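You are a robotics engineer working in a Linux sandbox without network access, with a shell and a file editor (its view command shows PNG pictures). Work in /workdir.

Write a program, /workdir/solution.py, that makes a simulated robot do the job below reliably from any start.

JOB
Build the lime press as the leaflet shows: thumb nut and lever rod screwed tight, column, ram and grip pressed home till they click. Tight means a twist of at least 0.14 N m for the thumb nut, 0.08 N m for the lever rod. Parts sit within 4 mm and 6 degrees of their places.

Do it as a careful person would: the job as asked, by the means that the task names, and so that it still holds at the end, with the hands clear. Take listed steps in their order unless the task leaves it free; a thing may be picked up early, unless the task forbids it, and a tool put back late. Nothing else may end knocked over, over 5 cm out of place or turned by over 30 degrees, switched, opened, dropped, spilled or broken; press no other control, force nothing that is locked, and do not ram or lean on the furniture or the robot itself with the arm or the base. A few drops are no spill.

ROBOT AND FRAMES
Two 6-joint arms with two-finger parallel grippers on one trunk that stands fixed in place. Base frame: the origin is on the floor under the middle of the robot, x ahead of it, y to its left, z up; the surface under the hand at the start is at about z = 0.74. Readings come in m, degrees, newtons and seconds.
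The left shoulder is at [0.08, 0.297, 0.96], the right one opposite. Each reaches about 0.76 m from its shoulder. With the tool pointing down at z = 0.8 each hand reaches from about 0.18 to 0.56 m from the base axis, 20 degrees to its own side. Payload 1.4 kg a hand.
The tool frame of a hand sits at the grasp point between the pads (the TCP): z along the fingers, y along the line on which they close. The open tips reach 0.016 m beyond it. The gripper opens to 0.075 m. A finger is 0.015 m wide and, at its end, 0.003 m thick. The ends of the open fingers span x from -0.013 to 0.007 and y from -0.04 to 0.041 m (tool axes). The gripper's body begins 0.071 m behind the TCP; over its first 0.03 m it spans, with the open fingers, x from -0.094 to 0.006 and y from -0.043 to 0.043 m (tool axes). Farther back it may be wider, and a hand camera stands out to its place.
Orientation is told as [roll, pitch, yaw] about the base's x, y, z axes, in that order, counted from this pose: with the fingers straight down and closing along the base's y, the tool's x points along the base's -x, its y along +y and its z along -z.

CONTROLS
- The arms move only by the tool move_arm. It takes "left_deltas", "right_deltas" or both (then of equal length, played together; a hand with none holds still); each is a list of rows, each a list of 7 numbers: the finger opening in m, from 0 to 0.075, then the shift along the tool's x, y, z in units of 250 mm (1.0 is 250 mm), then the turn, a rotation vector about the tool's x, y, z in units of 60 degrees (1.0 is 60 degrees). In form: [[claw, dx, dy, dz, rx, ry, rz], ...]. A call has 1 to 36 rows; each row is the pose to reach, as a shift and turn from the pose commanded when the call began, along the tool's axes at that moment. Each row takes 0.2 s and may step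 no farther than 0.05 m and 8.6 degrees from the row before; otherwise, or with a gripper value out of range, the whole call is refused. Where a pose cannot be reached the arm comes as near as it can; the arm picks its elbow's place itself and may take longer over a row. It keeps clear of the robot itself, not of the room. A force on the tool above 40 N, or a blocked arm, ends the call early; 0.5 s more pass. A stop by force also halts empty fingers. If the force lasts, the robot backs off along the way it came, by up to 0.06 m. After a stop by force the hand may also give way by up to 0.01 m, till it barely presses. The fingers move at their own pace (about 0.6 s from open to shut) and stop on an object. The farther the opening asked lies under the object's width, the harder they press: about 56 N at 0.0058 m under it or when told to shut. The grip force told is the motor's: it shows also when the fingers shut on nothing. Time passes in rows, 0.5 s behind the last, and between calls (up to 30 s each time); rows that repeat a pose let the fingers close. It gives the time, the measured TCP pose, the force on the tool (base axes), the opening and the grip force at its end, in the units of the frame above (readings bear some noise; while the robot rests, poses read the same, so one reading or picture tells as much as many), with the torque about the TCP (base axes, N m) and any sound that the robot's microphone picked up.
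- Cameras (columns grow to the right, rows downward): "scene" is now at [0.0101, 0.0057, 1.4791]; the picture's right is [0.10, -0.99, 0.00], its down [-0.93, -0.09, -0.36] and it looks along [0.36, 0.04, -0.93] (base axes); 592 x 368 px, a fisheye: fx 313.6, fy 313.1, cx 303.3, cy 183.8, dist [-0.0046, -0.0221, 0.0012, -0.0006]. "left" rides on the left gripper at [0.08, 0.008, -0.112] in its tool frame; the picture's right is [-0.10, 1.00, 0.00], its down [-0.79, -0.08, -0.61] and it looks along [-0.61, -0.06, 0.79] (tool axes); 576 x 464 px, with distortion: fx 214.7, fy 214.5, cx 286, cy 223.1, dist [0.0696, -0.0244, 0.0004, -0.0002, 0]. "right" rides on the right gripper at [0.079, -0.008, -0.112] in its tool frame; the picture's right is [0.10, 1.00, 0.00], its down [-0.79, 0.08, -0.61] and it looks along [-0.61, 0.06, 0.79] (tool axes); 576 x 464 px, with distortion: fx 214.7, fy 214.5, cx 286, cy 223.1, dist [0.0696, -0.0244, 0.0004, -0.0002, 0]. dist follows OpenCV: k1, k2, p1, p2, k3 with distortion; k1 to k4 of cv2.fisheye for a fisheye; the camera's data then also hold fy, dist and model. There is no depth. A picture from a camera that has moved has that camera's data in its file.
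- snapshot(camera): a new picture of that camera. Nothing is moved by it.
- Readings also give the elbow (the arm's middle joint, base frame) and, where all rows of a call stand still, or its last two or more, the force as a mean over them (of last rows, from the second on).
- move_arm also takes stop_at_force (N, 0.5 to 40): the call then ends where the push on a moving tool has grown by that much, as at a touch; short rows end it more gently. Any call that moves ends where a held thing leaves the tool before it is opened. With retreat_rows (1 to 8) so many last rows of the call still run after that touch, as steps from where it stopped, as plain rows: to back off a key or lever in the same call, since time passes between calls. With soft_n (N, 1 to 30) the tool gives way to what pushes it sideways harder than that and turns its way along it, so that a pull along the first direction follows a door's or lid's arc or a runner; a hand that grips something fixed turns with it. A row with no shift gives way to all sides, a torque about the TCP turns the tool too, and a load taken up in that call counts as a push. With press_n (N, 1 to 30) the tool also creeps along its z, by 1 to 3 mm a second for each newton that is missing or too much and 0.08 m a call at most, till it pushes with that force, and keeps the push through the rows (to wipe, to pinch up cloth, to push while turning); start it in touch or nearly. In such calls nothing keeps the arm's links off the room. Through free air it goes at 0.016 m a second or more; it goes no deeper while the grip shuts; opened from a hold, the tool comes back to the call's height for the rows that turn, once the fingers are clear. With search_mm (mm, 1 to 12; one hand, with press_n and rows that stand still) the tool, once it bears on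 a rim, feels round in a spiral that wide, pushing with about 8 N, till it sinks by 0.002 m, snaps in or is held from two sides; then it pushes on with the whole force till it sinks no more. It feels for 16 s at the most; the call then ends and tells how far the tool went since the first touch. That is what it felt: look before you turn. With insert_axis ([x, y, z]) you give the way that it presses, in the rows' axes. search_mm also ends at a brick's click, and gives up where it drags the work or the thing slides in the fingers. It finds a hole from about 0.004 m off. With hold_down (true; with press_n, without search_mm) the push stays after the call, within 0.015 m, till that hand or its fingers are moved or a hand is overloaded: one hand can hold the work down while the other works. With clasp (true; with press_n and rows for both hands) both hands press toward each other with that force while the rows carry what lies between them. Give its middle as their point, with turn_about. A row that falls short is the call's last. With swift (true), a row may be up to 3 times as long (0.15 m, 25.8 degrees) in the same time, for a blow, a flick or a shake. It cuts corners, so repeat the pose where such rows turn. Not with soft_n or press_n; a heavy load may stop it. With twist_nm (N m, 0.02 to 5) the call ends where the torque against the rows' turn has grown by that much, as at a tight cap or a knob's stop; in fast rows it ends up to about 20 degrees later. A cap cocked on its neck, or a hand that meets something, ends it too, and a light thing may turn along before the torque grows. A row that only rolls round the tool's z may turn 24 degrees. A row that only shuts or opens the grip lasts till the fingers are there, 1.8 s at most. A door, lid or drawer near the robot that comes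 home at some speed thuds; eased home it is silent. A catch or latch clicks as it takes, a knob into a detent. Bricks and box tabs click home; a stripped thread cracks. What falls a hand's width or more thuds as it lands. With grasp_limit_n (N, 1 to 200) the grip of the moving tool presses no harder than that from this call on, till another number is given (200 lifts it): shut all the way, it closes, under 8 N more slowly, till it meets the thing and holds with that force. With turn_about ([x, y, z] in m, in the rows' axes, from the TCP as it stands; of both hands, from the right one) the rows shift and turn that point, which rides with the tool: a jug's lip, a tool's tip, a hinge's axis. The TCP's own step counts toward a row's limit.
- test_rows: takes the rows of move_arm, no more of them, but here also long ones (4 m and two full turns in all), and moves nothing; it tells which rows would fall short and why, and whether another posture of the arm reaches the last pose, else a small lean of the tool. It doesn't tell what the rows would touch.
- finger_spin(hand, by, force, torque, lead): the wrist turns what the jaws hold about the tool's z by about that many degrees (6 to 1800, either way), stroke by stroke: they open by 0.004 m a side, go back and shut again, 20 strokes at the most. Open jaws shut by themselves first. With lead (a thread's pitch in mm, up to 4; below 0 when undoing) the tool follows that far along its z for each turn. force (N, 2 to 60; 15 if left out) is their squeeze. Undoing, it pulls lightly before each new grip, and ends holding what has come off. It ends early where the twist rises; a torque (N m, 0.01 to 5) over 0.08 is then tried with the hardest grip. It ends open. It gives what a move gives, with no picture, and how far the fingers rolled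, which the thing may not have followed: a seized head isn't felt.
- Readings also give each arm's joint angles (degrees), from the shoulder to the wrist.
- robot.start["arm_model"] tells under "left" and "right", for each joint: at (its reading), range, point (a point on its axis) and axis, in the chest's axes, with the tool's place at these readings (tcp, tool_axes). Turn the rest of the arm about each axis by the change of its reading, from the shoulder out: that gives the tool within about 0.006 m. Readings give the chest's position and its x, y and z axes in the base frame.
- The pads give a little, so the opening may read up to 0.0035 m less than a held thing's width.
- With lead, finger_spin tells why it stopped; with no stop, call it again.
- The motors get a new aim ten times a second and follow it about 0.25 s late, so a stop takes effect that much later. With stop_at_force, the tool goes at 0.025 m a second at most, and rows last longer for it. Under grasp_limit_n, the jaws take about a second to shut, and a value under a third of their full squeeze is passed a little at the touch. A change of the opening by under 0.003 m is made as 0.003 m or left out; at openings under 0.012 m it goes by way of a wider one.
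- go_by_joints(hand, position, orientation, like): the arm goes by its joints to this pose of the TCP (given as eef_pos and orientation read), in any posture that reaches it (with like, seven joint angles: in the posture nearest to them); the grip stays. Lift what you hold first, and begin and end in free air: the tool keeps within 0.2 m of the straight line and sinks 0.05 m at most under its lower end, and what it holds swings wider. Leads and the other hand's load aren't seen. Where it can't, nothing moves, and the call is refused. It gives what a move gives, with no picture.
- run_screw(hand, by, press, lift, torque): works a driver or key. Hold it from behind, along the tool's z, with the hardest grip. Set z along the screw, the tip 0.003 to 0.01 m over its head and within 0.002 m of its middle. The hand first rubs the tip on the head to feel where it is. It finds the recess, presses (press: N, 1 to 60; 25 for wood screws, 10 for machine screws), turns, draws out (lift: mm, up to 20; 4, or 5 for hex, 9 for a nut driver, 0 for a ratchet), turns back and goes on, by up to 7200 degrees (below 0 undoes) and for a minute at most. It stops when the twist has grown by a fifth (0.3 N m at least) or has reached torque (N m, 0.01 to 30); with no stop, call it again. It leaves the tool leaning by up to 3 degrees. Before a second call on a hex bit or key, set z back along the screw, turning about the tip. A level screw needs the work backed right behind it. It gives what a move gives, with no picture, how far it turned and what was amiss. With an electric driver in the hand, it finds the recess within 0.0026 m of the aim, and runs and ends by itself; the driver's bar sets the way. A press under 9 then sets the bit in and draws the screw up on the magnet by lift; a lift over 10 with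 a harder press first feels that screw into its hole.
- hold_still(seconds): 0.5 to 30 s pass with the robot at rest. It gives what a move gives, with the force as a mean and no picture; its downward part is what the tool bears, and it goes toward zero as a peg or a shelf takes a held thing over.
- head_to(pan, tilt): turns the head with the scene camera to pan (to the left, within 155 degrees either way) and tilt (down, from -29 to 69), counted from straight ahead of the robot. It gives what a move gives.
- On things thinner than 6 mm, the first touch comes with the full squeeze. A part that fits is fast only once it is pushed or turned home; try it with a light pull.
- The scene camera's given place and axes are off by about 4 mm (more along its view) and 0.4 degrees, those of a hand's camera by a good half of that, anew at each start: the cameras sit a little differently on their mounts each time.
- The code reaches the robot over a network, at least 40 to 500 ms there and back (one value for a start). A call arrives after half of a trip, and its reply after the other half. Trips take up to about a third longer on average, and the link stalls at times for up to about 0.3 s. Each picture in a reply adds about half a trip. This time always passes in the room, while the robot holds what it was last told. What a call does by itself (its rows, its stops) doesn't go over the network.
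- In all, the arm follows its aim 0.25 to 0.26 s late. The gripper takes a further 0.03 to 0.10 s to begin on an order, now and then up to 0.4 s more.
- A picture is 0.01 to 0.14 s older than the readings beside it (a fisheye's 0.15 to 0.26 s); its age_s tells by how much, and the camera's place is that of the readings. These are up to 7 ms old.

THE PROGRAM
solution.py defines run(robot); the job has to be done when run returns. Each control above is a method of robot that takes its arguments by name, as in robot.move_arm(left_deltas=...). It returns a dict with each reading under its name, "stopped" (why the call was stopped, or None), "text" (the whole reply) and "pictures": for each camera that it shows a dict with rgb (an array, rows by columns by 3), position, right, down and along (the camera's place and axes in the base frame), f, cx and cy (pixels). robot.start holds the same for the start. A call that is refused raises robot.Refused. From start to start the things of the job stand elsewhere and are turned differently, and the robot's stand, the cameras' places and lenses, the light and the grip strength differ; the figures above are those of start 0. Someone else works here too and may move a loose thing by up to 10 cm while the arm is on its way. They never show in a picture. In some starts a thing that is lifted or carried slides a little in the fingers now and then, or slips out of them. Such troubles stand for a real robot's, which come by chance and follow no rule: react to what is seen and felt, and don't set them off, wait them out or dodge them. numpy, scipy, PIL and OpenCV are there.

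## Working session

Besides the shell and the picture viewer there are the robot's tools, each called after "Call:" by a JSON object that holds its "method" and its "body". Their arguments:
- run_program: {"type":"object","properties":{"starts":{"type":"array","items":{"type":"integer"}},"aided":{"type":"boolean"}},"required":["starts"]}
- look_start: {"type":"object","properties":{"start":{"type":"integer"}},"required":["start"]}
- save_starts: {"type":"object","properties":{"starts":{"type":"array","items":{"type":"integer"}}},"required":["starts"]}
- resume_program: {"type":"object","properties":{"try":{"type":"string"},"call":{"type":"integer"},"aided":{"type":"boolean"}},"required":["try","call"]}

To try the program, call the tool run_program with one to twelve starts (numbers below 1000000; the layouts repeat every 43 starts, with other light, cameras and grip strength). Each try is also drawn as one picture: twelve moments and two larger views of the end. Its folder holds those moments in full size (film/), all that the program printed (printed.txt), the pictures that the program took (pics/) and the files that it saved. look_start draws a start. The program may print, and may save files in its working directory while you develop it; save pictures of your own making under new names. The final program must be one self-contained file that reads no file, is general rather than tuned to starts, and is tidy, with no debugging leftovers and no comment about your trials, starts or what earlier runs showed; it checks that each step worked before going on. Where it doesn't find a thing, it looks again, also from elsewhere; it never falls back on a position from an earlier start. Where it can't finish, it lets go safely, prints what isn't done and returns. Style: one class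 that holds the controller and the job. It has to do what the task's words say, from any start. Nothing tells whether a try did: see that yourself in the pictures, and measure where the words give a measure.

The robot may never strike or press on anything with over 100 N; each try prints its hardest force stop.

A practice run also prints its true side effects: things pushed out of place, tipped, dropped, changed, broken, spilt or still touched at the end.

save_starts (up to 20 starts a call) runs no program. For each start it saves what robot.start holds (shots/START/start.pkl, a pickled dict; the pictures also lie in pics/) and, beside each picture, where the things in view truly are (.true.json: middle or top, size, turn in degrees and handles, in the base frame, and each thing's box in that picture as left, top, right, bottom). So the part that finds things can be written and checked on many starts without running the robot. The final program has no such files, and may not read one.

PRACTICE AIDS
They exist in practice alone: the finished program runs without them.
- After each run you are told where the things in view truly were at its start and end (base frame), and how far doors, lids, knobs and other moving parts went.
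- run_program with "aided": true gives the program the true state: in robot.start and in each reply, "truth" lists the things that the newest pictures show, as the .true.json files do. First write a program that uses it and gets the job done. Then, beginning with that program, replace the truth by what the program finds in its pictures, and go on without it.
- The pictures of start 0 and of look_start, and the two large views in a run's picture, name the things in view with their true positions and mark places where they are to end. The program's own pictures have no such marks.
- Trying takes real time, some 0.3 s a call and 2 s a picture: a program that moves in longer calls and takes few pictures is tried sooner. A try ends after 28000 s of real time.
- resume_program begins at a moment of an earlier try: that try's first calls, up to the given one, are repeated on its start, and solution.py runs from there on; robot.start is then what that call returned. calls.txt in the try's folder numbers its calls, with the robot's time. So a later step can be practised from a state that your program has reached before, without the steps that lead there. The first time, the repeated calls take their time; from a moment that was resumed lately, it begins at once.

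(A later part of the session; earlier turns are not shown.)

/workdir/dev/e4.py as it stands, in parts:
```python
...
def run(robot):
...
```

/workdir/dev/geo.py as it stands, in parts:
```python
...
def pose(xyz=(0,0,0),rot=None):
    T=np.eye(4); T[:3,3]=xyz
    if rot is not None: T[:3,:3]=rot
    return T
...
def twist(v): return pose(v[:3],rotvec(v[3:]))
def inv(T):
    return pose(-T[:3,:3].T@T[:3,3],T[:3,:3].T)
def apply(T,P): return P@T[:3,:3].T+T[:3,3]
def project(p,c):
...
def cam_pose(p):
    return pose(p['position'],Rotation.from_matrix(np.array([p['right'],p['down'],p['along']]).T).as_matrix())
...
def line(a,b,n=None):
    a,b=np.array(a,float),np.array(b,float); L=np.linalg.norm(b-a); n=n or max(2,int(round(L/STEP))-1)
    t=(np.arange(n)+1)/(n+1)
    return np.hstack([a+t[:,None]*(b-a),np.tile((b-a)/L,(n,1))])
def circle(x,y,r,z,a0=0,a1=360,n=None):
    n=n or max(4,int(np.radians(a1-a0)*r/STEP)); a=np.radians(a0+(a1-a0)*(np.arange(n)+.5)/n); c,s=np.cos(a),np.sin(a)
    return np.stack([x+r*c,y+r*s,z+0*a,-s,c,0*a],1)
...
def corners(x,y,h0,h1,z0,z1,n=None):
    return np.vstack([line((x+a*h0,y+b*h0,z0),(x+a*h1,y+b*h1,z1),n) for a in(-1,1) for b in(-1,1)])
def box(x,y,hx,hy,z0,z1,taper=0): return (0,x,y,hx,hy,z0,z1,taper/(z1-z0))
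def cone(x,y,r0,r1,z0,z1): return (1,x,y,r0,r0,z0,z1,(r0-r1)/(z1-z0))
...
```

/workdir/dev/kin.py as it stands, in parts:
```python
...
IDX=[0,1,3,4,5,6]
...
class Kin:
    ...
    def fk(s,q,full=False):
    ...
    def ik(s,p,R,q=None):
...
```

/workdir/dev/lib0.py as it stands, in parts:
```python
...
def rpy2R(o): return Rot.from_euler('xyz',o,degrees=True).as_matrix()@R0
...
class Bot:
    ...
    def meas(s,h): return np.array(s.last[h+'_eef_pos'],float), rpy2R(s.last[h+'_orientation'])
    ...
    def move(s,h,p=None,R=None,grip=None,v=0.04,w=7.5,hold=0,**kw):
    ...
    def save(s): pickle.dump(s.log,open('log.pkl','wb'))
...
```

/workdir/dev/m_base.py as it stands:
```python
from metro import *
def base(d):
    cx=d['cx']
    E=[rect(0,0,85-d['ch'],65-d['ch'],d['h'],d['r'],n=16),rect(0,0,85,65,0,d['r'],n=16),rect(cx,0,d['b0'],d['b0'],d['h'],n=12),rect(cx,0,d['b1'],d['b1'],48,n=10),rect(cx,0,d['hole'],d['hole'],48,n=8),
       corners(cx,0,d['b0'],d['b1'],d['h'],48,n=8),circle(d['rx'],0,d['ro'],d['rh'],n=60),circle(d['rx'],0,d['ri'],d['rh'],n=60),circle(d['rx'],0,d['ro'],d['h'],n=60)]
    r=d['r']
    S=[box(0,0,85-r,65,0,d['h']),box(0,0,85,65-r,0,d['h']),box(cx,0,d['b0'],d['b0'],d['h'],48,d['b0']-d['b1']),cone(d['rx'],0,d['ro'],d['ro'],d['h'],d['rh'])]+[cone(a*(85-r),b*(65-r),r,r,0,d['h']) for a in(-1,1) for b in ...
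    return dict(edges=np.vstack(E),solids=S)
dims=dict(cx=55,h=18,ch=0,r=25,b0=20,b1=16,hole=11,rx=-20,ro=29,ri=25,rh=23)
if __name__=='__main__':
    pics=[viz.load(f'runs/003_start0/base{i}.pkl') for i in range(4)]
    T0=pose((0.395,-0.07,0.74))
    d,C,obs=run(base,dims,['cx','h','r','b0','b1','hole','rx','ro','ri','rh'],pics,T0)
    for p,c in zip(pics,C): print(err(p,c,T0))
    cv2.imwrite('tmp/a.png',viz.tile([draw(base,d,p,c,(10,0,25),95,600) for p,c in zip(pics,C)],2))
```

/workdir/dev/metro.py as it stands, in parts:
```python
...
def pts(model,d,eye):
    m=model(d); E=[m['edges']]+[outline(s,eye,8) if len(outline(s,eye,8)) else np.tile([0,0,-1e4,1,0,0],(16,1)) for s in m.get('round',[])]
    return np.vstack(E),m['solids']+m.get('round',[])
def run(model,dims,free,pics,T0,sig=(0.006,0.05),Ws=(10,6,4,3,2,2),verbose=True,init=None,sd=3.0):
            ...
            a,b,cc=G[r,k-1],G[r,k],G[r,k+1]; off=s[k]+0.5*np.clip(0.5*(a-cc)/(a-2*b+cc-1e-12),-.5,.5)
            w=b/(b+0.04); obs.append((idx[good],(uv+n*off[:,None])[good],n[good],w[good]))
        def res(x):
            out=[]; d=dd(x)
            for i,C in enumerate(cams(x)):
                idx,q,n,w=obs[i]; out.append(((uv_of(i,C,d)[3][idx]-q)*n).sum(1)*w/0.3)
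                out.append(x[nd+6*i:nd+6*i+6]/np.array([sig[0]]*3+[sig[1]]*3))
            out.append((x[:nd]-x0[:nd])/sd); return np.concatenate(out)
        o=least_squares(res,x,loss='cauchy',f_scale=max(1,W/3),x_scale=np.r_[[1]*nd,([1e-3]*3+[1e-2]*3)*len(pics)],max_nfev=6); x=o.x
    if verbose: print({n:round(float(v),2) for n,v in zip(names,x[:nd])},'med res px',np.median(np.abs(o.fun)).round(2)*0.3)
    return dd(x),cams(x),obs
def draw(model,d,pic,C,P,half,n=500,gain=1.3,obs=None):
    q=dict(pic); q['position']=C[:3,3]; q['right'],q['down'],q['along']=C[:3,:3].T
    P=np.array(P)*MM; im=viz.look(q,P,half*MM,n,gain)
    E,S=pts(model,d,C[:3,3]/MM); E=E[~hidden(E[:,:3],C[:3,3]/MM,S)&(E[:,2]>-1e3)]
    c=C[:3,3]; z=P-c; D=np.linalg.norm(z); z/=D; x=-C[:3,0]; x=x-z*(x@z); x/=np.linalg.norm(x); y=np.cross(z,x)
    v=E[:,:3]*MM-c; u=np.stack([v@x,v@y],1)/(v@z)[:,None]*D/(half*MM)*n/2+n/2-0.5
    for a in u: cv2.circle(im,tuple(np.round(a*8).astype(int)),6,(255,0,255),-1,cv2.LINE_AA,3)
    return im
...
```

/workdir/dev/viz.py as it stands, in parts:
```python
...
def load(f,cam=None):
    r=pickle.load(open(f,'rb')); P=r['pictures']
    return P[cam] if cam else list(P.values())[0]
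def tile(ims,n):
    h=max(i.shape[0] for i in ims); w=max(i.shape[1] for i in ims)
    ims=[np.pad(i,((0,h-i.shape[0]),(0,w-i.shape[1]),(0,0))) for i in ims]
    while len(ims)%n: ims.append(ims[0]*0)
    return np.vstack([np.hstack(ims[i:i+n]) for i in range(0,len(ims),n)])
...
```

```bash
cd /workdir; export OMP_NUM_THREADS=1 OPENBLAS_NUM_THREADS=1; cat > dev/m_base2.py <<'EOF'
from m_base import *
import pickle,glob
dims=dict(cx=51.8,h=19.2,ch=0,r=26.5,b0=18.9,b1=16,hole=9.5,rx=-24.8,ro=29.5,ri=25.7,rh=25.5)
B={0:(0.395,-0.07),1:(0.395,0.13),19:(0.495,-0.07)}
out={}
for st in B:
    T0=pose((*B[st],0.74))
    for h,n in(('left',45),('right',30)):
        L=[]
        for i in range(n):
            r=pickle.load(open(f'runs/005_start{st}/{h}{i}.pkl','rb')); p=r['pictures'][h]
            d,C,obs=run(base,dims,[],[p],T0,verbose=False,Ws=(6,4,3,2))
            idx,q,nn,w=obs[0]; E,S=pts(base,dims,C[0][:3,3]/MM); res=((project(p,apply(inv(C[0]),E[idx,:3]*MM))-q)*nn).sum(1)
            L.append(dict(C=T0@C[0],Cr=cam_pose(p),read=r['read'],res=np.median(np.abs(res)),n=len(idx),f=f'runs/005_start{st}/{h}{i}.pkl'))
        out[st,h]=L
        e=np.array([np.r_[(l['C'][:3,3]-l['Cr'][:3,3])*1000,Rotation.from_matrix(l['Cr'][:3,:3].T@l['C'][:3,:3]).as_rotvec(degrees=True)] for l in L])
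        print(st,h,'mean',e.mean(0).round(2),'sd',e.std(0).round(2),'res',np.percentile([l['res'] for l in L],[10,50,90,100]).round(2))
pickle.dump(out,open('tmp/camfits.pkl','wb'))
EOF
time python3 dev/m_base2.py
```

```text
0 left mean [-10.51   5.11   6.15  -1.75   0.99   0.44] sd [4.6  5.85 2.67 1.15 0.6  0.7 ] res [0.28 0.33 0.51 0.61]
0 right mean [-5.28 -4.94  7.04 -1.22 -1.24  1.71] sd [3.54 6.29 3.12 0.32 0.42 0.43] res [0.2  0.23 0.29 0.3 ]
1 left mean [-5.22  8.07  8.86 -1.37 -1.73  0.31] sd [8.11 5.61 2.77 0.91 0.46 0.6 ] res [0.22 0.27 0.31 0.48]
1 right mean [-9.76  0.7   3.21 -3.76  0.03 -2.2 ] sd [4.01 4.77 2.92 0.64 1.14 1.42] res [0.24 0.29 0.34 0.49]
19 left mean [-0.94 11.78  4.46  2.06 -0.17  0.36] sd [3.05 3.78 3.36 0.64 1.13 1.62] res [0.21 0.27 0.41 0.48]
19 right mean [-12.47   2.59   4.8   -2.83  -2.42   2.82] sd [2.65 7.93 3.22 0.71 0.98 1.67] res [0.21 0.27 0.37 0.48]
real	1m12.707s
user	1m10.120s
sys	0m1.284s
```

```bash
cd /workdir; export OMP_NUM_THREADS=1 OPENBLAS_NUM_THREADS=1; cat > dev/k1.py <<'EOF'
import sys; sys.path.insert(0,'dev')
from geo import *; from kin import *; from lib0 import rpy2R
import pickle
from scipy.optimize import least_squares
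D=pickle.load(open('tmp/camfits.pkl','rb'))
def lg(T): return np.r_[T[:3,3],Rotation.from_matrix(T[:3,:3]).as_rotvec()]
for (st,h),L in D.items():
    s=pickle.load(open(f'shots/{st}/start.pkl','rb')); k=Kin(s['arm_model'][h],np.array(s['chest position']))
    Tt=[pose(l['read'][h+'_eef_pos'],rpy2R(l['read'][h+'_orientation'])) for l in L]
    X=[inv(T)@l['Cr'] for T,l in zip(Tt,L)]; Xm=X[0]
    Q=np.radians([np.array(l['read'][h+'_joint angles'])[IDX] for l in L])
    e=np.array([lg(inv(T)@l['C']@inv(x)) for T,l,x in zip(Tt,L,X)])
    ew=np.array([(l['C']@inv(x))[:3,3]-T[:3,3] for T,l,x in zip(Tt,L,X)])
    print(st,h,'TCP err tool frame mean',(e.mean(0)*[1e3,1e3,1e3,57.3,57.3,57.3]).round(1),'sd',(e.std(0)*[1e3,1e3,1e3,57.3,57.3,57.3]).round(1),'world',(ew.mean(0)*1e3).round(1),(ew.std(0)*1e3).round(1))
    FK=[k.fk(q,True) for q in Q]
    def grav(i):
        p,R,J,P=FK[i]; A=J[3:].T
        ms=[(0.5*(P[1]+P[2]),1.2,2),(0.5*(P[2]+P[3]),1.0,3),(P[4],0.5,4),(P[5],0.4,5),(P[5]+R[:,2]*0.05,0.6,6)]
        return np.array([sum(np.cross(c-P[j],[0,0,-9.81*m])@A[j] for c,m,n in ms if n>j) for j in range(6)])
    G=np.array([grav(i) for i in range(len(L))])
    for mode in (0,1,2):
        def res(x):
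            out=[]
            for i,l in enumerate(L):
                dq=x[:6]+(x[12:18]*G[i] if mode>=1 else 0)
                p,R=k.fk(Q[i]+dq); p0,R0_=FK[i][:2]
                T=pose(p,R)@inv(pose(p0,R0_))@l['Cr']@twist(x[6:12])
                if mode==2: T=twist(x[18:24])@T
                Pc=apply(inv(l['C']),np.array([0.42,l['C'][1,3]*0+{0:-.07,1:.13,19:-.07}[st],0.77]))
                out.append(np.r_[(apply(T,Pc)-apply(l['C'],Pc))*1e3/0.7,lg(inv(l['C'])@T)[3:]*57.3/0.3])
            return np.r_[np.concatenate(out),x[:6]/0.05,x[6:9]/0.002,x[9:12]/0.005,x[12:18]/0.01,x[18:21]/0.003,x[21:24]/0.005]
        o=least_squares(res,np.zeros(24),loss='soft_l1',x_scale=0.01); x=o.x; r=o.fun[:6*len(L)].reshape(-1,6)*[.7,.7,.7,.3,.3,.3]
        print('  mode',mode,'mad',(1.48*np.median(np.abs(r),0)).round(2),'dq',np.degrees(x[:6]).round(2),'he',(x[6:9]*1e3).round(1),np.degrees(x[9:12]).round(2),'c',np.degrees(x[12:18]).round(2) if mode else '', ((x[18:21]*1e3).round(1),np.degrees(x[21:]).round(2)) if mode==2 else '')
EOF
python3 dev/k1.py
```

```text
0 left TCP err tool frame mean [  4.2  -0.5 -13.9  -0.9  -1.8  -0.3] sd [3.1 2.7 3.2 0.8 1.1 0.5] world [-7.6  5.6 10. ] [4.4 5.1 2.1]
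  mode 0 mad [1.9  1.59 2.77 0.43 0.51 0.19] dq [ 0.82 -0.45  0.53 -1.18  1.72  0.9 ] he [  0.4   0.8 -14.6] [-0.92  0.07  0.01] c  
  mode 1 mad [1.63 1.68 1.6  0.47 0.5  0.2 ] dq [ 1.06 -2.96  0.17 -1.86  2.05  1.05] he [  1.2  -1.6 -10.9] [-0.85 -0.02 -0.11] c [-0.    0.2   0.11  1.41  1.02 -0.  ] 
  mode 2 mad [1.39 1.81 1.68 0.47 0.44 0.23] dq [ 1.19 -2.32 -0.3  -1.76  2.02  1.14] he [  1.1  -1.  -10.4] [-0.69 -0.   -0.09] c [ 0.    0.17  0.07  1.43  0.6  -0.  ] (array([-0.5,  3.5, -1.1]), array([ 0.04, -0.04,  0.03]))
0 right TCP err tool frame mean [  2.8  -2.  -11.9  -0.2  -1.2   2.1] sd [2.9 2.3 3.5 0.4 0.3 0.4] world [-2.6 -5.5  9.5] [4.  5.2 2.7]
  mode 0 mad [1.63 1.1  3.33 0.28 0.42 0.33] dq [-0.24  0.52  0.38 -1.24 -0.11  1.87] he [ -2.    5.2 -15.6] [-0.84  0.02  0.14] c  
  mode 1 mad [1.32 1.25 1.32 0.27 0.5  0.26] dq [-0.13 -1.45 -2.18 -1.54  0.06  1.94] he [ -2.4   4.2 -14.4] [-0.73  0.1   0.25] c [-0.    0.21  0.5   0.83  0.   -0.  ] 
  mode 2 mad [1.21 0.91 1.28 0.24 0.48 0.24] dq [ 0.36 -0.46 -2.72 -1.28  0.08  2.32] he [ -1.8   6.5 -14.1] [-0.43 -0.01  0.1 ] c [ 0.    0.15  0.44  0.75 -0.93 -0.  ] (array([ 0.2, -1.4, -2. ]), array([ 0.27, -0.08, -0.  ]))
1 left TCP err tool frame mean [  2.5   2.6 -14.7   1.3  -1.3   1.3] sd [2.7 3.  5.1 0.5 0.9 0.5] world [-5.9  3.7 11.5] [7.5 5.3 3.1]
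  mode 0 mad [1.17 2.48 3.14 0.25 0.29 0.59] dq [-0.46  1.4  -0.16 -1.44 -1.71 -1.71] he [  1.8   6.4 -20. ] [-1.14  0.13  0.02] c  
  mode 1 mad [1.3  2.11 1.23 0.33 0.37 0.3 ] dq [-0.51 -0.41 -0.32 -1.83 -1.85 -1.81] he [  1.6   6.7 -18.1] [-0.82  0.21  0.08] c [ 0.    0.17  0.11  0.56 -0.12  0.  ] 
  mode 2 mad [1.08 2.16 0.93 0.28 0.46 0.22] dq [-0.38  1.12 -1.96 -1.08 -1.89 -1.88] he [  1.7  10.3 -18.2] [-0.3   0.23  0.09] c [ 0.    0.06  0.07  0.29 -1.38  0.  ] (array([-3.8,  2.1, -7.2]), array([-0.08, -0.17,  0.15]))
1 right TCP err tool frame mean [ -3.6   7.2 -12.3   1.   -3.9  -1.8] sd [4.4 4.6 4.3 1.6 0.5 0.9] world [-8.1  3.9 11.8] [3.8 5.5 3. ]
  mode 0 mad [1.95 1.63 3.45 0.27 0.35 0.19] dq [ 0.89 -1.41  1.91 -3.92  0.84 -1.03] he [  4.6   2.2 -10.1] [-0.79 -0.33 -0.75] c  
  mode 1 mad [2.15 1.76 1.42 0.34 0.35 0.28] dq [ 1.21 -3.53  2.27 -4.38  1.35 -0.98] he [ 3.7  1.1 -8.6] [-0.74 -0.19 -0.36] c [ 0.    0.2  -0.03  0.65 -0.57  0.  ] 
  mode 2 mad [1.73 2.26 1.59 0.29 0.37 0.17] dq [ 0.3  -2.15  1.45 -4.36  1.   -1.65] he [ 1.4  0.3 -8. ] [-0.67  0.04 -0.04] c [ 0.    0.13 -0.01  0.57 -0.4  -0.  ] (array([-1.7,  2.1,  0.1]), array([-0.05, -0.47, -0.05]))
19 left TCP err tool frame mean [ 7.5  7.9 -5.1 -0.3  2.   0.4] sd [5.2 4.3 3.6 1.7 0.7 1. ] world [-3.2 13.  -0.3] [2.2 3.3 3. ]
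  mode 0 mad [1.57 2.17 1.43 0.3  0.38 0.28] dq [-1.21  0.76 -0.96  3.02 -0.59 -1.08] he [-0.8  2.3 -5.4] [-0.23 -0.23 -0.08] c  
  mode 1 mad [1.1  2.3  1.55 0.23 0.39 0.27] dq [-1.22  1.13 -1.58  2.66 -0.64 -1.08] he [-0.7  1.7 -6.2] [-0.25 -0.22 -0.09] c [-0.   -0.01  0.02  0.7  -0.61  0.  ] 
  mode 2 mad [0.71 1.78 1.23 0.23 0.46 0.2 ] dq [-0.23 -0.31  0.07  2.42 -0.63 -0.06] he [-2.   1.4 -7.8] [-0.44 -0.04  0.05] c [0.   0.05 0.02 0.6  0.25 0.  ] (array([17. ,  4.2, -1.1]), array([ 0.04, -0.33, -0.13]))
19 right TCP err tool frame mean [ -0.7   5.2 -13.5  -0.1  -2.8   3.7] sd [2.5 3.5 4.3 1.6 0.7 1.1] world [-7.5  1.4 11.3] [3.7 6.1 3. ]
  mode 0 mad [2.41 3.16 3.75 0.26 0.37 0.25] dq [ 0.17 -1.16  1.66 -3.14 -0.17  3.88] he [  1.8   3.5 -13.7] [-0.89  0.06 -0.02] c  
  mode 1 mad [2.33 2.85 1.82 0.29 0.39 0.29] dq [ 0.12 -2.88  1.43 -3.34 -0.31  3.84] he [  1.7   4.8 -13.3] [-0.89 -0.03 -0.09] c [-0.    0.21  0.13 -0.14  0.43 -0.  ] 
  mode 2 mad [1.13 2.   1.57 0.34 0.34 0.16] dq [ 0.3   0.9  -0.77 -2.99 -0.28  3.78] he [ 0.6  4.9 -7.8] [-0.39  0.05  0.03] c [ 0.    0.02  0.01 -0.   -0.47 -0.  ] (array([-5. , -2.8,  0.6]), array([ 0.29, -0.46, -0.16]))
```

```bash
cd /workdir; export OMP_NUM_THREADS=1 OPENBLAS_NUM_THREADS=1; cat > dev/t1.py <<'EOF'
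from m_base import *
import pickle
dims=dict(cx=51.8,h=19.2,ch=0,r=26.5,b0=18.9,b1=16,hole=9.5,rx=-24.8,ro=29.5,ri=25.7,rh=25.5)
D=pickle.load(open('tmp/camfits.pkl','rb'))
L=sorted(D[0,'right'],key=lambda l:l['C'][2,3])[:2]+sorted(D[19,'right'],key=lambda l:l['C'][2,3])[:2]
ims=[]
for l,B in zip(L,[(0.395,-0.07,0.74)]*2+[(0.495,-0.07,0.74)]*2):
    p=viz.load(l['f']); ims.append(draw(base,dims,p,inv(pose(B))@l['C'],(-20,0,15),95,650))
cv2.imwrite('tmp/a.png',viz.tile(ims,2))
EOF
python3 dev/t1.py
```

```text
(no output)
```

View /workdir/tmp/a.png

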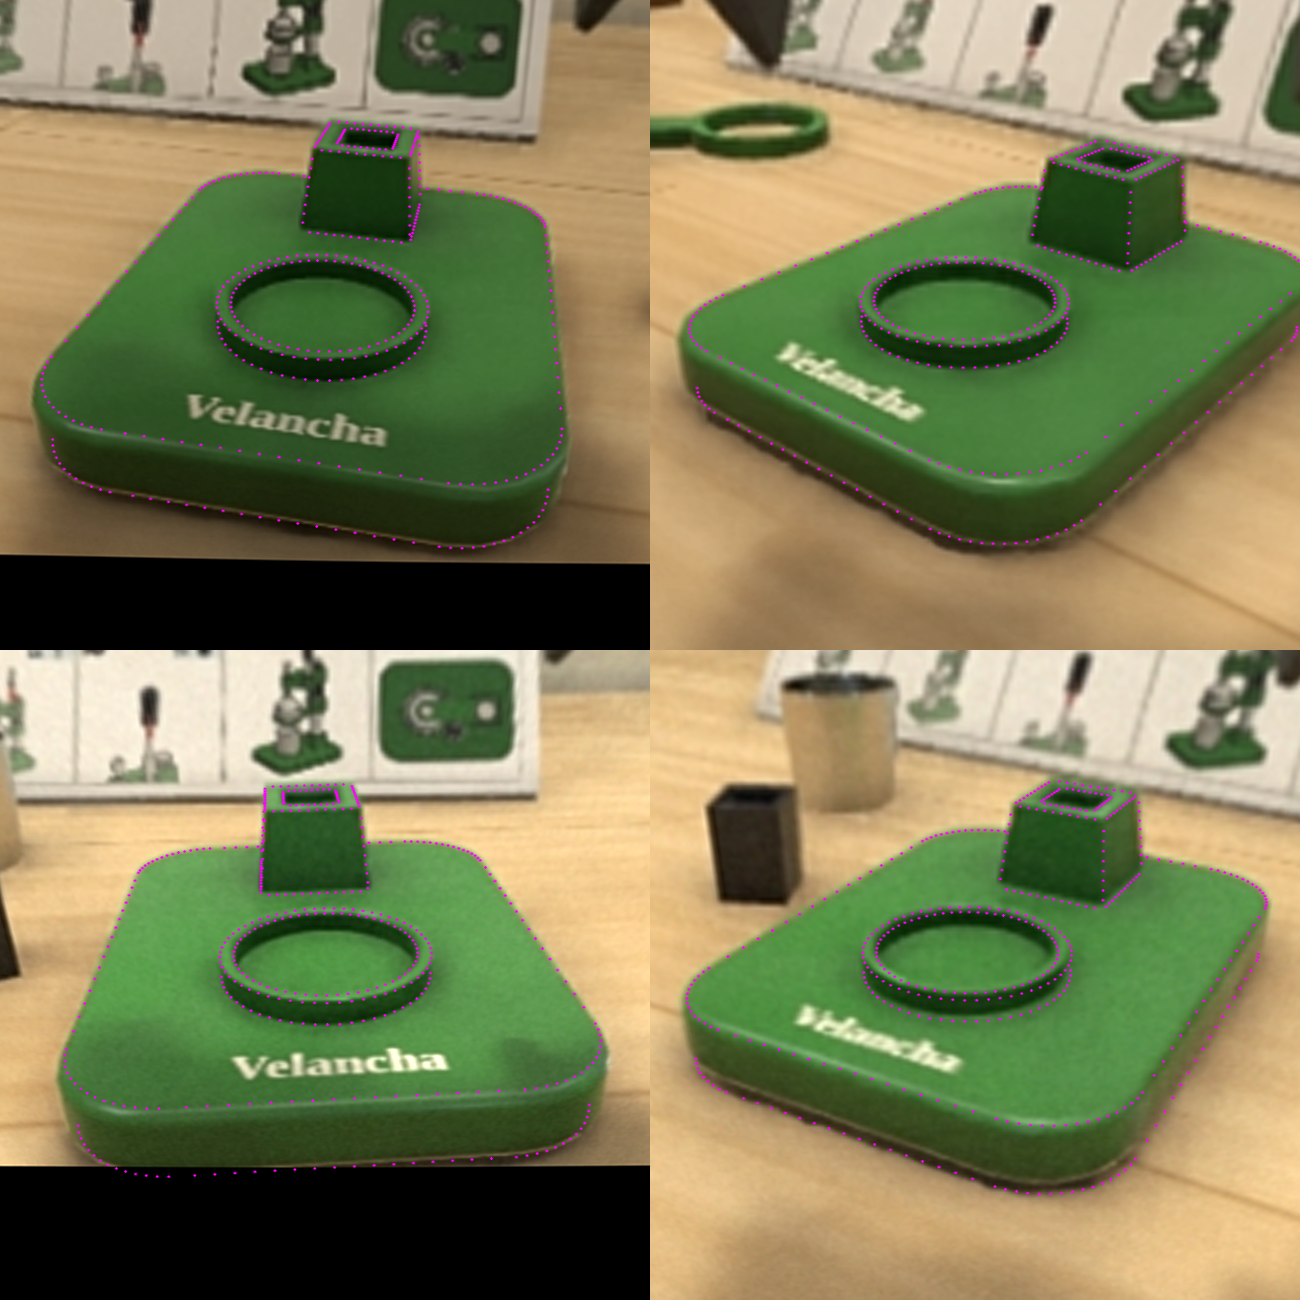

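```bash
cd /workdir; export OMP_NUM_THREADS=1 OPENBLAS_NUM_THREADS=1; python3 - <<'EOF'
s=open('dev/metro.py').read()
s=s.replace("""    return np.vstack(E),m['solids']""","""    if 'view' in m: E.append(m['view'](eye))
    return np.vstack(E),m['solids']""")
s=s.replace("""        o=least_squares(res,x,loss='cauchy',f_scale=max(1,W/3),x_scale=np.r_[[1]*nd,([1e-3]*3+[1e-2]*3)*len(pics)],max_nfev=6); x=o.x
""","""        sc=np.r_[[1e-2]*nd,([1e-5]*3+[1e-4]*3)*len(pics)]
        rows=np.concatenate([np.full(len(o[0])+6,i) for i,o in enumerate(obs)]+[np.full(nd,-1)])
        isobs=np.concatenate([np.r_[np.ones(len(o[0])),np.zeros(6)] for o in obs]+[np.zeros(nd)])>0
        r0=res(x); J=np.zeros((len(r0),len(x)))
        for j in range(nd):
            e=np.zeros(len(x)); e[j]=sc[j]; J[:,j]=(res(x+e)-r0)
        for j in range(6):
            e=np.zeros(len(x)); e[nd+j::6]=sc[nd+j]; dr=res(x+e)-r0
            for i in range(len(pics)): J[rows==i,nd+6*i+j]=dr[rows==i]
        J[np.abs(J).max(1)>5]=0
        dx=np.zeros(len(x))
        for it in range(6):
            r=r0+J@dx; w=np.where(isobs,1/(1+(r/max(1,W/3))**2),1)
            dx=-np.linalg.solve((J.T*w)@J+1e-12*np.eye(len(x)),(J.T*w)@r0)
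        x=x+dx*sc; fun=r
""").replace("o.fun","fun")
open('dev/metro.py','w').write(s)
EOF
cat >> dev/geo.py <<'EOF'
def rounded(E,rho,up,eye):
    """outline of a rounded edge; E holds the centres of the rounding and tangents that run anticlockwise"""
    n=np.cross(E[:,3:],eye-E[:,:3]); n/=np.linalg.norm(n,axis=1)[:,None]
    out=np.cross(E[:,3:],(0,0,1.)); n*=np.sign((n*(out+(0,0,up))).sum(1))[:,None]
    ok=((n*out).sum(1)>0)&(n[:,2]*up>0); R=E.copy(); R[:,:3]+=rho*n; R[~ok,2]=-1e4
    return R
def rect(x,y,hx,hy,z,r=0,n=None):
    out=[]; c=[(1,1),(-1,1),(-1,-1),(1,-1)]
    for k,(sx,sy) in enumerate(c):
        if r: out.append(circle(x+sx*(hx-r),y+sy*(hy-r),r,z,90*k,90*k+90,n=n))
        ex,ey=c[(k+1)%4]; ix,iy=(r,0) if k%2==0 else (0,r)
        out.append(line((x+sx*(hx-ix),y+sy*(hy-iy),z),(x+ex*(hx-ix),y+ey*(hy-iy),z),n))
    return np.vstack(out)
EOF
cat > dev/m_base.py <<'EOF'
from metro import *
import pickle
def base(d):
    cx=d['cx']; f=d['f']; r=d['r']
    E=[rect(cx,0,d['b0'],d['b0'],d['h'],n=12),rect(cx,0,d['b1'],d['b1'],d['top'],n=10),rect(cx,0,d['hole'],d['hole'],d['hz'],n=8),
       corners(cx,0,d['b0'],d['b1'],d['h'],d['top'],n=8),circle(d['rx'],0,d['ro'],d['rh'],n=60),circle(d['rx'],0,d['ri'],d['rh'],n=60),circle(d['rx'],0,d['ro'],d['h'],n=60)]
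    S=[box(0,0,85-r,63,1,d['h']-1),box(0,0,83,65-r,1,d['h']-1),box(cx,0,d['b0'],d['b0'],d['h'],min(d['hz'],d['top']),d['b0']-d['b1']),cone(d['rx'],0,d['ro'],d['ro'],d['h'],d['rh'])]
    return dict(edges=np.vstack(E),solids=S,view=lambda eye:rounded(rect(0,0,d['L']-f,65-f,d['h']-f,r-f,n=20),f,1,eye))
dims=dict(cx=50.5,h=19,f=3,L=85,r=26,b0=18.4,b1=15.6,hole=9.3,hz=47.5,top=48,rx=-24.5,ro=28.7,ri=25,rh=25)
B={0:(0.395,-0.07,0.74),1:(0.395,0.13,0.74),19:(0.495,-0.07,0.74)}
if __name__=='__main__':
    D=pickle.load(open('tmp/camfits.pkl','rb'))
    for key in ((0,'right'),(19,'right'),(1,'right'),(19,'left')):
        L=sorted(D[key],key=lambda l:np.linalg.norm(l['C'][:3,3]-B[key[0]]))[:18]
        pics=[viz.load(l['f']) for l in L]; T0=pose(B[key[0]])
        d,C,obs=run(base,dims,['cx','h','f','L','r','b0','b1','hole','hz','rx','ro','ri','rh'],pics,T0,init=[inv(T0)@l['C'] for l in L],Ws=(2,2,2,1.5,1.5),sig=(0.05,0.2))
        print(np.mean([(inv(l['C'])@T0@c)[:3,3] for l,c in zip(L,C)],0)*1000)
EOF
time python3 dev/m_base.py
```

```text
{'cx': 50.42, 'h': 20.49, 'f': 4.35, 'L': 85.17, 'r': 26.43, 'b0': 18.6, 'b1': 15.88, 'hole': 9.19, 'hz': 47.34, 'rx': -25.09, 'ro': 28.71, 'ri': 25.22, 'rh': 26.37} med res px 0.12
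[ 2.462  -1.4494  3.6642]
{'cx': 50.8, 'h': 20.66, 'f': 4.33, 'L': 85.1, 'r': 26.19, 'b0': 18.57, 'b1': 15.79, 'hole': 9.12, 'hz': 47.75, 'rx': -24.99, 'ro': 28.91, 'ri': 25.17, 'rh': 26.44} med res px 0.126
[ 1.6137 -1.0732  4.4171]
{'cx': 50.6, 'h': 20.46, 'f': 4.53, 'L': 85.42, 'r': 26.22, 'b0': 18.52, 'b1': 15.77, 'hole': 9.43, 'hz': 48.24, 'rx': -25.38, 'ro': 28.86, 'ri': 25.11, 'rh': 26.33} med res px 0.138
[ 2.6635 -0.1611  4.1856]
{'cx': 50.59, 'h': 20.52, 'f': 4.47, 'L': 85.25, 'r': 26.33, 'b0': 18.65, 'b1': 15.86, 'hole': 8.91, 'hz': 47.17, 'rx': -25.5, 'ro': 28.7, 'ri': 25.1, 'rh': 26.49} med res px 0.108
[-1.7676 -0.8334  3.888 ]
real	0m6.236s
user	0m6.015s
sys	0m0.136s
```

```bash
cd /workdir; export OMP_NUM_THREADS=1 OPENBLAS_NUM_THREADS=1; cat >> dev/geo.py <<'EOF'
def features(rgb):
    f=cv2.GaussianBlur(rgb.astype(np.float32),(0,0),0.5)
    r,g,b=f[...,0],f[...,1],f[...,2]
    return np.dstack([(r+g+b)/3,1.5*(g-r),1.0*(r-b)])
def profiles(feat,uv,nrm,W,step=0.5):
    s=np.arange(-W-1,W+1+1e-6,step); tan=nrm[:,::-1]*[1,-1]; acc=0
    for o in(-1,0,1):
        m=(uv[:,None]+nrm[:,None]*s[None,:,None]+tan[:,None]*o).astype(np.float32)
        acc=acc+cv2.remap(feat,m[...,0],m[...,1],cv2.INTER_CUBIC,borderMode=cv2.BORDER_REPLICATE)/3
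    k=int(round(1/step)); g=(acc[:,k+1:acc.shape[1]-k+1]-acc[:,k-1:-k-1])/(2*step)
    return s[k:-k],g/(acc[...,0].mean(1)+20)[:,None,None]
EOF
time python3 dev/m_base.py
```

```text
{'cx': 50.43, 'h': 20.12, 'f': 3.39, 'L': 85.16, 'r': 26.51, 'b0': 18.71, 'b1': 15.94, 'hole': 9.64, 'hz': 47.34, 'rx': -25.09, 'ro': 28.62, 'ri': 25.42, 'rh': 26.4} med res px 0.10200000000000001
[ 2.5001 -1.1967  4.3382]
{'cx': 50.45, 'h': 20.25, 'f': 3.61, 'L': 85.14, 'r': 26.36, 'b0': 18.67, 'b1': 15.93, 'hole': 9.74, 'hz': 47.68, 'rx': -25.21, 'ro': 28.73, 'ri': 25.27, 'rh': 26.51} med res px 0.099
[ 2.2198 -0.8334  5.77  ]
{'cx': 50.48, 'h': 20.16, 'f': 3.63, 'L': 85.25, 'r': 26.37, 'b0': 18.65, 'b1': 15.91, 'hole': 9.94, 'hz': 47.92, 'rx': -25.37, 'ro': 28.71, 'ri': 25.27, 'rh': 26.41} med res px 0.11399999999999999
[ 2.689  -0.1858  5.5209]
{'cx': 50.45, 'h': 20.22, 'f': 3.72, 'L': 85.17, 'r': 26.51, 'b0': 18.7, 'b1': 15.97, 'hole': 9.48, 'hz': 47.26, 'rx': -25.36, 'ro': 28.62, 'ri': 25.18, 'rh': 26.6} med res px 0.096
[-1.4468 -0.7106  4.9262]
real	0m5.563s
user	0m5.415s
sys	0m0.131s
```

```bash
cd /workdir; export OMP_NUM_THREADS=1 OPENBLAS_NUM_THREADS=1; sed -i "s/d\['L'\]-f,65-f/d['L']-f,d['W']-f/; s/^dims=.*/dims=dict(cx=50,h=20,f=3.5,L=84.4,W=64.4,r=26,b0=18.5,b1=15.8,hole=9.6,hz=47.3,top=47.8,rx=-25,ro=28.4,ri=25,rh=26.2)/; s/\['cx','h','f','L','r','b0','b1','hole','hz','rx','ro','ri','rh'\]/['top','f','L','W','r','b0','b1','hole','hz','ro','ri','rh']/" dev/m_base.py; python3 dev/m_base.py
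cat > dev/m_base2.py <<'EOF'
from m_base import *
D=pickle.load(open('tmp/camfits.pkl','rb'))
for (st,h),L in D.items():
    T0=pose(B[st])
    for l in L:
        p=viz.load(l['f'])
        d,C,obs=run(base,dims,[],[p],T0,verbose=False,Ws=(3,2,2,1.5,1.5),init=[inv(T0)@l['C']],sig=(0.05,0.2)); l['C']=T0@C[0]
pickle.dump(D,open('tmp/camfits.pkl','wb'))
EOF
python3 dev/m_base2.py; python3 dev/k1.py
```

```text
{'top': 47.69, 'f': 3.37, 'L': 84.52, 'W': 64.5, 'r': 26.31, 'b0': 18.56, 'b1': 15.82, 'hole': 9.57, 'hz': 47.05, 'ro': 28.4, 'ri': 25.28, 'rh': 26.24} med res px 0.105
[ 2.6434 -2.0406  6.2825]
{'top': 47.5, 'f': 3.6, 'L': 84.39, 'W': 64.43, 'r': 26.13, 'b0': 18.51, 'b1': 15.79, 'hole': 9.65, 'hz': 47.18, 'ro': 28.48, 'ri': 25.05, 'rh': 26.21} med res px 0.099
[ 2.1309 -2.0133  8.1577]
{'top': 47.55, 'f': 3.48, 'L': 84.27, 'W': 64.28, 'r': 26.04, 'b0': 18.44, 'b1': 15.74, 'hole': 9.84, 'hz': 47.47, 'ro': 28.4, 'ri': 25.0, 'rh': 26.19} med res px 0.11399999999999999
[ 2.204  -1.5384  8.2004]
{'top': 47.49, 'f': 3.56, 'L': 84.23, 'W': 64.3, 'r': 26.19, 'b0': 18.51, 'b1': 15.8, 'hole': 9.38, 'hz': 46.75, 'ro': 28.33, 'ri': 24.93, 'rh': 26.31} med res px 0.096
[-1.3134 -1.7991  7.6906]
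0 left TCP err tool frame mean [ 1.3 -3.  -5.7 -1.5 -1.7 -0.3] sd [1.7 1.4 1.7 1.  1.1 0.4] world [-4.9 -0.2  4.1] [1.6 2.4 1.1]
  mode 0 mad [0.98 0.83 1.38 0.25 0.27 0.23] dq [ 0.79 -0.45  0.9  -1.62  1.79  1.02] he [-2.2  0.1 -6.8] [-0.59  0.33  0.35] c  
  mode 1 mad [1.11 0.84 0.47 0.24 0.24 0.24] dq [ 0.93 -1.33  0.79 -1.85  1.99  1.12] he [-1.6  0.6 -6.4] [-0.45  0.25  0.28] c [ 0.    0.09  0.06  0.13 -0.23  0.  ] 
  mode 2 mad [0.83 0.86 0.27 0.14 0.13 0.11] dq [ 0.3  -0.16  0.15 -1.77  1.79  0.86] he [ 0.2  0.9 -5. ] [-0.25 -0.   -0.03] c [ 0.    0.04  0.03  0.23 -0.17  0.  ] (array([ 3.7,  1. , -1.9]), array([ 0.1 , -0.67, -0.11]))
0 right TCP err tool frame mean [-0.2  0.1 -4.3  0.4 -1.1  2.3] sd [0.7 0.9 1.7 0.5 0.4 0.3] world [-1.3 -0.7  3.7] [1.5 1.6 1.1]
  mode 0 mad [0.66 0.84 1.98 0.18 0.25 0.19] dq [-0.03 -0.49  0.96 -1.23  0.1   2.22] he [-0.7  1.7 -4.6] [-0.5  -0.2  -0.07] c  
  mode 1 mad [0.61 0.77 0.5  0.2  0.2  0.18] dq [ 0.06 -1.77  0.6  -1.47  0.22  2.31] he [-1.3  2.  -3.6] [-0.35 -0.1   0.01] c [-0.    0.12  0.12  0.33 -0.03 -0.  ] 
  mode 2 mad [0.53 0.89 0.33 0.16 0.1  0.16] dq [-0.01 -0.77  0.3  -1.57  0.13  2.4 ] he [-2.   1.7 -2.4] [-0.27 -0.03  0.07] c [-0.    0.07  0.11  0.34  0.12 -0.  ] (array([ 4.1, -2. ,  0.4]), array([-0.03, -0.42,  0.11]))
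1 left TCP err tool frame mean [ 0.3  0.8 -6.8  1.  -1.3  1.2] sd [2.2 2.  2.4 0.7 0.9 0.4] world [-2.7  0.6  5.5] [4.1 2.  1.7]
  mode 0 mad [0.64 1.18 2.35 0.23 0.26 0.38] dq [-0.48  0.1   0.59 -1.51 -1.84 -1.7 ] he [ 0.1  2.6 -9.2] [-0.7   0.51  0.27] c  
  mode 1 mad [0.57 0.93 0.55 0.23 0.21 0.25] dq [-0.51 -1.23  0.63 -1.92 -1.89 -1.77] he [ 0.1  4.3 -8.2] [-0.36  0.5   0.29] c [-0.    0.12  0.11  0.14  0.03  0.  ] 
  mode 2 mad [0.38 1.04 0.29 0.15 0.23 0.14] dq [-0.75 -0.18  0.43 -1.91 -1.93 -1.85] he [ 1.2  4.2 -6. ] [-0.13  0.38  0.16] c [0.   0.05 0.03 0.16 0.04 0.  ] (array([ 2.2,  1.2, -1.1]), array([ 0.05, -0.45, -0.07]))
1 right TCP err tool frame mean [-8.1  9.2 -3.2  1.5 -3.4 -1.7] sd [5.3 4.3 3.2 1.7 0.8 0.8] world [-4.9 11.3  6.2] [1.7 3.2 3.7]
  mode 0 mad [1.81 1.57 2.34 0.4  0.3  0.27] dq [ 1.2  -0.94  1.76 -4.11  1.33 -0.51] he [ 5.   1.2 -2. ] [-0.51 -0.44 -1.04] c  
  mode 1 mad [1.94 1.35 0.45 0.38 0.37 0.28] dq [ 1.31 -2.05  2.41 -4.21  1.55 -0.56] he [ 4.5  2.2 -1.8] [-0.31 -0.35 -0.81] c [ 0.    0.11 -0.06 -0.17 -0.68  0.  ] 
  mode 2 mad [1.03 1.05 0.5  0.09 0.17 0.13] dq [-0.03 -0.49  1.47 -4.39  1.13 -1.47] he [ 0.8 -0.3 -0.4] [-0.38 -0.01 -0.06] c [-0.    0.04 -0.02  0.01 -0.2   0.  ] (array([1.7, 1.5, 1. ]), array([-0.23, -0.94,  0.09]))
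19 left TCP err tool frame mean [ 5.2  6.4  2.4 -0.6  2.1  0.4] sd [4.4 4.3 3.  1.5 0.7 1. ] world [ 0.5  8.9 -5.5] [2.2 1.6 2. ]
  mode 0 mad [1.6  1.5  1.18 0.35 0.29 0.25] dq [-1.12  0.54 -0.29  2.44 -0.45 -0.96] he [-2.   1.3  1.9] [-0.05 -0.09  0.05] c  
  mode 1 mad [0.94 1.43 1.24 0.3  0.26 0.25] dq [-1.11  1.42 -1.27  2.15 -0.46 -0.96] he [-1.5  1.9 -0.3] [ 0.01 -0.11  0.  ] c [-0.   -0.04  0.08  0.3  -1.31  0.  ] 
  mode 2 mad [0.66 0.73 0.5  0.09 0.17 0.1 ] dq [-0.26  0.02  0.94  2.18 -0.61  0.14] he [-1.9  1.9 -2.2] [-0.17 -0.03  0.06] c [0.   0.04 0.   0.06 0.04 0.  ] (array([25.5,  3.3, -2.9]), array([ 0.13, -0.84, -0.13]))
19 right TCP err tool frame mean [-4.   6.5 -5.1  0.3 -2.7  3.8] sd [2.5 2.  4.1 1.8 0.9 1. ] world [-4.   5.9  5.5] [2.3 2.9 4. ]
  mode 0 mad [1.82 1.18 3.1  0.16 0.2  0.23] dq [ 0.5  -1.56  2.45 -3.78  0.2   4.18] he [ 1.9  1.7 -4. ] [-0.57 -0.06 -0.1 ] c  
  mode 1 mad [1.85 0.79 0.9  0.41 0.27 0.2 ] dq [ 0.35 -3.48  2.94 -3.89 -0.    4.07] he [ 2.1  3.1 -2.7] [-0.61 -0.14 -0.18] c [-0.    0.21  0.02 -0.19  0.9   0.  ] 
  mode 2 mad [0.69 1.01 0.31 0.12 0.12 0.11] dq [ 0.06  0.03  0.17 -3.64 -0.17  3.93] he [-0.2  2.6  1.6] [-0.2   0.07  0.09] c [ 0.    0.05  0.06  0.1   0.17 -0.  ] (array([-0.4, -3.6, -1.2]), array([-0.02, -0.79, -0.04]))
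```

```bash
cd /workdir; export OMP_NUM_THREADS=1 OPENBLAS_NUM_THREADS=1; cat > dev/k2.py <<'EOF'
import sys; sys.path.insert(0,'dev')
from geo import *; from kin import *; from lib0 import rpy2R
import pickle
for st in (0,1,19):
  log=pickle.load(open(f'runs/005_start{st}/log.pkl','rb')); s=pickle.load(open(f'shots/{st}/start.pkl','rb'))
  for h in ('left','right'):
    k=Kin(s['arm_model'][h],np.array(s['chest position'])); DQ=[];TA=[];DIR=[];prev=None
    for l in log:
        if l['h']!=h: continue
        r=l['r']
        if 'reach' in r['text']: break
        q=np.radians(np.array(r[h+'_joint angles'])[IDX])
        q,_=k.ik(np.array(r[h+'_eef_pos']),rpy2R(r[h+'_orientation']),q)
        qc,e=k.ik(*l['cmd'],q); J=k.fk(q,True)[2]
        DQ.append(np.degrees(q-qc)); TA.append(J.T@np.r_[r[h+'_contact_force'],r[h+'_moment']])
    DQ=np.array(DQ);TA=np.array(TA)
    print(st,h,len(DQ))
    for j in range(6):
        A=np.c_[DQ[:,j],np.ones(len(DQ))]; c=np.linalg.lstsq(A,TA[:,j],rcond=None)[0]
        print('   j',j+1,'K %.1f Nm/rad'%(c[0]*57.3),'tau0 %.2f'%c[1],'res %.2f'%np.std(A@c-TA[:,j]),'dq pct',np.percentile(DQ[:,j],[3,20,50,80,97]).round(2),'tau',np.percentile(TA[:,j],[3,20,50,80,97]).round(2))
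EOF
python3 dev/k2.py
```

```text
0 left 48
   j 1 K 35.9 Nm/rad tau0 -0.08 res 0.34 dq pct [-0.46 -0.27 -0.09  0.34  0.48] tau [-0.71 -0.49 -0.02  0.22  0.69]
   j 2 K -28.7 Nm/rad tau0 0.08 res 0.41 dq pct [-1.47 -0.89 -0.57  0.6   0.97] tau [-0.59 -0.34  0.1   0.79  1.33]
   j 3 K 73.1 Nm/rad tau0 0.09 res 0.73 dq pct [-1.07 -0.52  0.52  0.96  2.04] tau [-1.74 -0.94  0.95  1.82  2.17]
   j 4 K -45.0 Nm/rad tau0 0.32 res 0.79 dq pct [-1.17 -0.64 -0.15  0.42  0.9 ] tau [-1.08 -0.64  0.55  1.17  1.94]
   j 5 K -4.6 Nm/rad tau0 0.02 res 0.16 dq pct [-0.64 -0.53 -0.19  0.56  0.7 ] tau [-0.29 -0.1   0.02  0.18  0.29]
   j 6 K 7.0 Nm/rad tau0 -0.02 res 0.11 dq pct [-0.58 -0.38  0.13  0.47  0.59] tau [-0.24 -0.11 -0.01  0.09  0.21]
0 right 25
   j 1 K 35.6 Nm/rad tau0 0.01 res 0.24 dq pct [-0.47 -0.31 -0.04  0.33  0.48] tau [-0.59 -0.18 -0.04  0.31  0.5 ]
   j 2 K -31.3 Nm/rad tau0 0.19 res 0.31 dq pct [-1.16 -0.69 -0.21  0.65  0.94] tau [-0.56 -0.22  0.33  0.69  1.  ]
   j 3 K 81.4 Nm/rad tau0 -0.04 res 0.72 dq pct [-0.79 -0.49  0.5   0.89  1.35] tau [-1.39 -0.89  0.33  1.72  2.02]
   j 4 K -34.0 Nm/rad tau0 0.13 res 0.84 dq pct [-1.01 -0.67 -0.45  0.38  0.81] tau [-1.06 -0.67 -0.04  1.21  1.54]
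   j 5 K -4.3 Nm/rad tau0 -0.00 res 0.13 dq pct [-0.7  -0.34  0.29  0.56  0.75] tau [-0.25 -0.15  0.03  0.07  0.24]
   j 6 K 3.9 Nm/rad tau0 -0.02 res 0.09 dq pct [-0.59 -0.4  -0.06  0.48  0.63] tau [-0.19 -0.07 -0.02  0.04  0.16]
1 left 38
   j 1 K 0.2 Nm/rad tau0 -0.05 res 0.26 dq pct [-0.78 -0.24 -0.02  0.16  0.46] tau [-0.48 -0.3   0.01  0.16  0.29]
   j 2 K -26.7 Nm/rad tau0 0.04 res 0.35 dq pct [-1.21 -0.91 -0.3   0.44  0.95] tau [-0.51 -0.37  0.21  0.6   0.96]
   j 3 K 83.5 Nm/rad tau0 0.05 res 0.67 dq pct [-1.08 -0.58  0.38  0.82  1.5 ] tau [-1.52 -1.19  0.82  1.61  1.92]
   j 4 K -67.5 Nm/rad tau0 0.25 res 0.71 dq pct [-0.81 -0.38 -0.06  0.32  0.76] tau [-1.08 -0.63  0.32  1.11  1.63]
   j 5 K -3.9 Nm/rad tau0 0.01 res 0.12 dq pct [-0.67 -0.39 -0.03  0.37  0.7 ] tau [-0.18 -0.1   0.    0.12  0.25]
   j 6 K 2.5 Nm/rad tau0 -0.01 res 0.09 dq pct [-0.79 -0.55 -0.06  0.37  0.69] tau [-0.18 -0.11  0.    0.09  0.12]
1 right 34
   j 1 K 19.8 Nm/rad tau0 -0.06 res 0.31 dq pct [-0.37 -0.27  0.03  0.24  0.62] tau [-0.72 -0.24 -0.04  0.23  0.43]
   j 2 K -14.9 Nm/rad tau0 0.07 res 0.60 dq pct [-1.27 -0.96 -0.54  0.7   1.11] tau [-0.88 -0.43  0.11  0.74  1.26]
   j 3 K 72.1 Nm/rad tau0 -0.04 res 0.94 dq pct [-0.89 -0.49  0.09  0.89  1.45] tau [-1.5  -1.21  0.06  1.79  2.44]
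   j 4 K -46.8 Nm/rad tau0 0.22 res 0.84 dq pct [-0.86 -0.7   0.11  0.55  0.92] tau [-1.02 -0.71 -0.03  1.2   1.79]
   j 5 K 4.8 Nm/rad tau0 0.02 res 0.12 dq pct [-0.63 -0.45  0.17  0.42  0.72] tau [-0.16 -0.08  0.01  0.12  0.26]
   j 6 K 4.9 Nm/rad tau0 0.01 res 0.08 dq pct [-0.74 -0.52  0.09  0.43  0.78] tau [-0.13 -0.06  0.01  0.06  0.2 ]
19 left 48
   j 1 K 47.0 Nm/rad tau0 -0.05 res 0.38 dq pct [-0.48 -0.28 -0.09  0.25  0.54] tau [-0.92 -0.44 -0.07  0.27  0.81]
   j 2 K -25.4 Nm/rad tau0 0.13 res 0.58 dq pct [-1.53 -0.85 -0.62  0.45  0.96] tau [-0.78 -0.33  0.32  0.9   1.39]
   j 3 K 75.1 Nm/rad tau0 0.08 res 1.05 dq pct [-0.97 -0.4   0.44  0.81  1.93] tau [-2.11 -1.04  0.88  1.83  2.66]
   j 4 K -40.5 Nm/rad tau0 0.32 res 0.93 dq pct [-1.18 -0.82 -0.26  0.54  0.9 ] tau [-1.4  -0.64  0.53  1.42  2.01]
   j 5 K -9.1 Nm/rad tau0 -0.01 res 0.14 dq pct [-0.6  -0.43 -0.13  0.4   0.74] tau [-0.3  -0.15  0.03  0.14  0.22]
   j 6 K 8.0 Nm/rad tau0 -0.01 res 0.12 dq pct [-0.69 -0.52  0.28  0.51  0.73] tau [-0.26 -0.1  -0.    0.11  0.25]
19 right 34
   j 1 K 24.2 Nm/rad tau0 -0.03 res 0.24 dq pct [-0.37 -0.29 -0.07  0.19  0.33] tau [-0.62 -0.24 -0.05  0.2   0.31]
   j 2 K -13.2 Nm/rad tau0 0.14 res 0.53 dq pct [-1.22 -0.8  -0.56  0.34  0.93] tau [-0.61 -0.36  0.38  0.7   1.09]
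   j 3 K 77.0 Nm/rad tau0 0.01 res 0.75 dq pct [-0.65 -0.29  0.43  0.92  1.43] tau [-1.25 -0.83  0.79  1.6   1.96]
   j 4 K -30.7 Nm/rad tau0 0.29 res 0.73 dq pct [-0.69 -0.53 -0.12  0.36  0.84] tau [-0.96 -0.42  0.42  1.12  1.33]
   j 5 K -5.1 Nm/rad tau0 0.01 res 0.11 dq pct [-0.56 -0.4  -0.15  0.37  0.64] tau [-0.18 -0.09  0.03  0.1   0.22]
   j 6 K 8.2 Nm/rad tau0 0.02 res 0.09 dq pct [-0.56 -0.51  0.07  0.5   0.73] tau [-0.16 -0.07 -0.    0.11  0.23]
```

```bash
cd /workdir
cat > dev/e5.py <<'EOF'
def run(robot):
    b=Bot(robot); rng=np.random.default_rng(1); out=[]
    import builtins,io,contextlib
    h='left'; k=Kin(robot.start['arm_model'][h],np.array(robot.start['chest position']))
    with contextlib.redirect_stdout(io.StringIO()):
      for p,pit in (([0.45,0.1,0.86],-40),([0.52,0.05,1.0],-55)):
        R=rpy2R([0,pit,-30]); b.move(h,p,R,hold=1)
        q0,_=k.ik(np.array(p),R,np.radians(np.array(b.last[h+'_joint angles'])[IDX]))
        seq=np.r_[np.arange(0,2,0.25),np.arange(2,-2,-0.25),np.arange(-2,2,0.25),2,2,-2,2,-2,0,0]
        for a in seq:
            qc=q0+np.radians(a)*np.array([0.6,1,-1,1,1,1]); b.move(h,*k.fk(qc)); r=b.last
            q,_=k.ik(*b.meas(h),qc)
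            out.append(np.r_[a,np.degrees(q-q0)*np.array([1,1,-1,1,1,1]),r[h+'_contact_force'],r[h+'_moment'],r['time_s']])
        r=robot.hold_still(seconds=3); b.last=r; q,_=k.ik(*b.meas(h),qc)
        out.append(np.r_[a,np.degrees(q-q0)*np.array([1,1,-1,1,1,1]),r[h+'_contact_force'],r[h+'_moment'],r['time_s']])
    np.save('o.npy',np.array(out))
EOF
cat dev/lib0.py dev/kin.py dev/e5.py > solution.py
```

```text
(no output)
```

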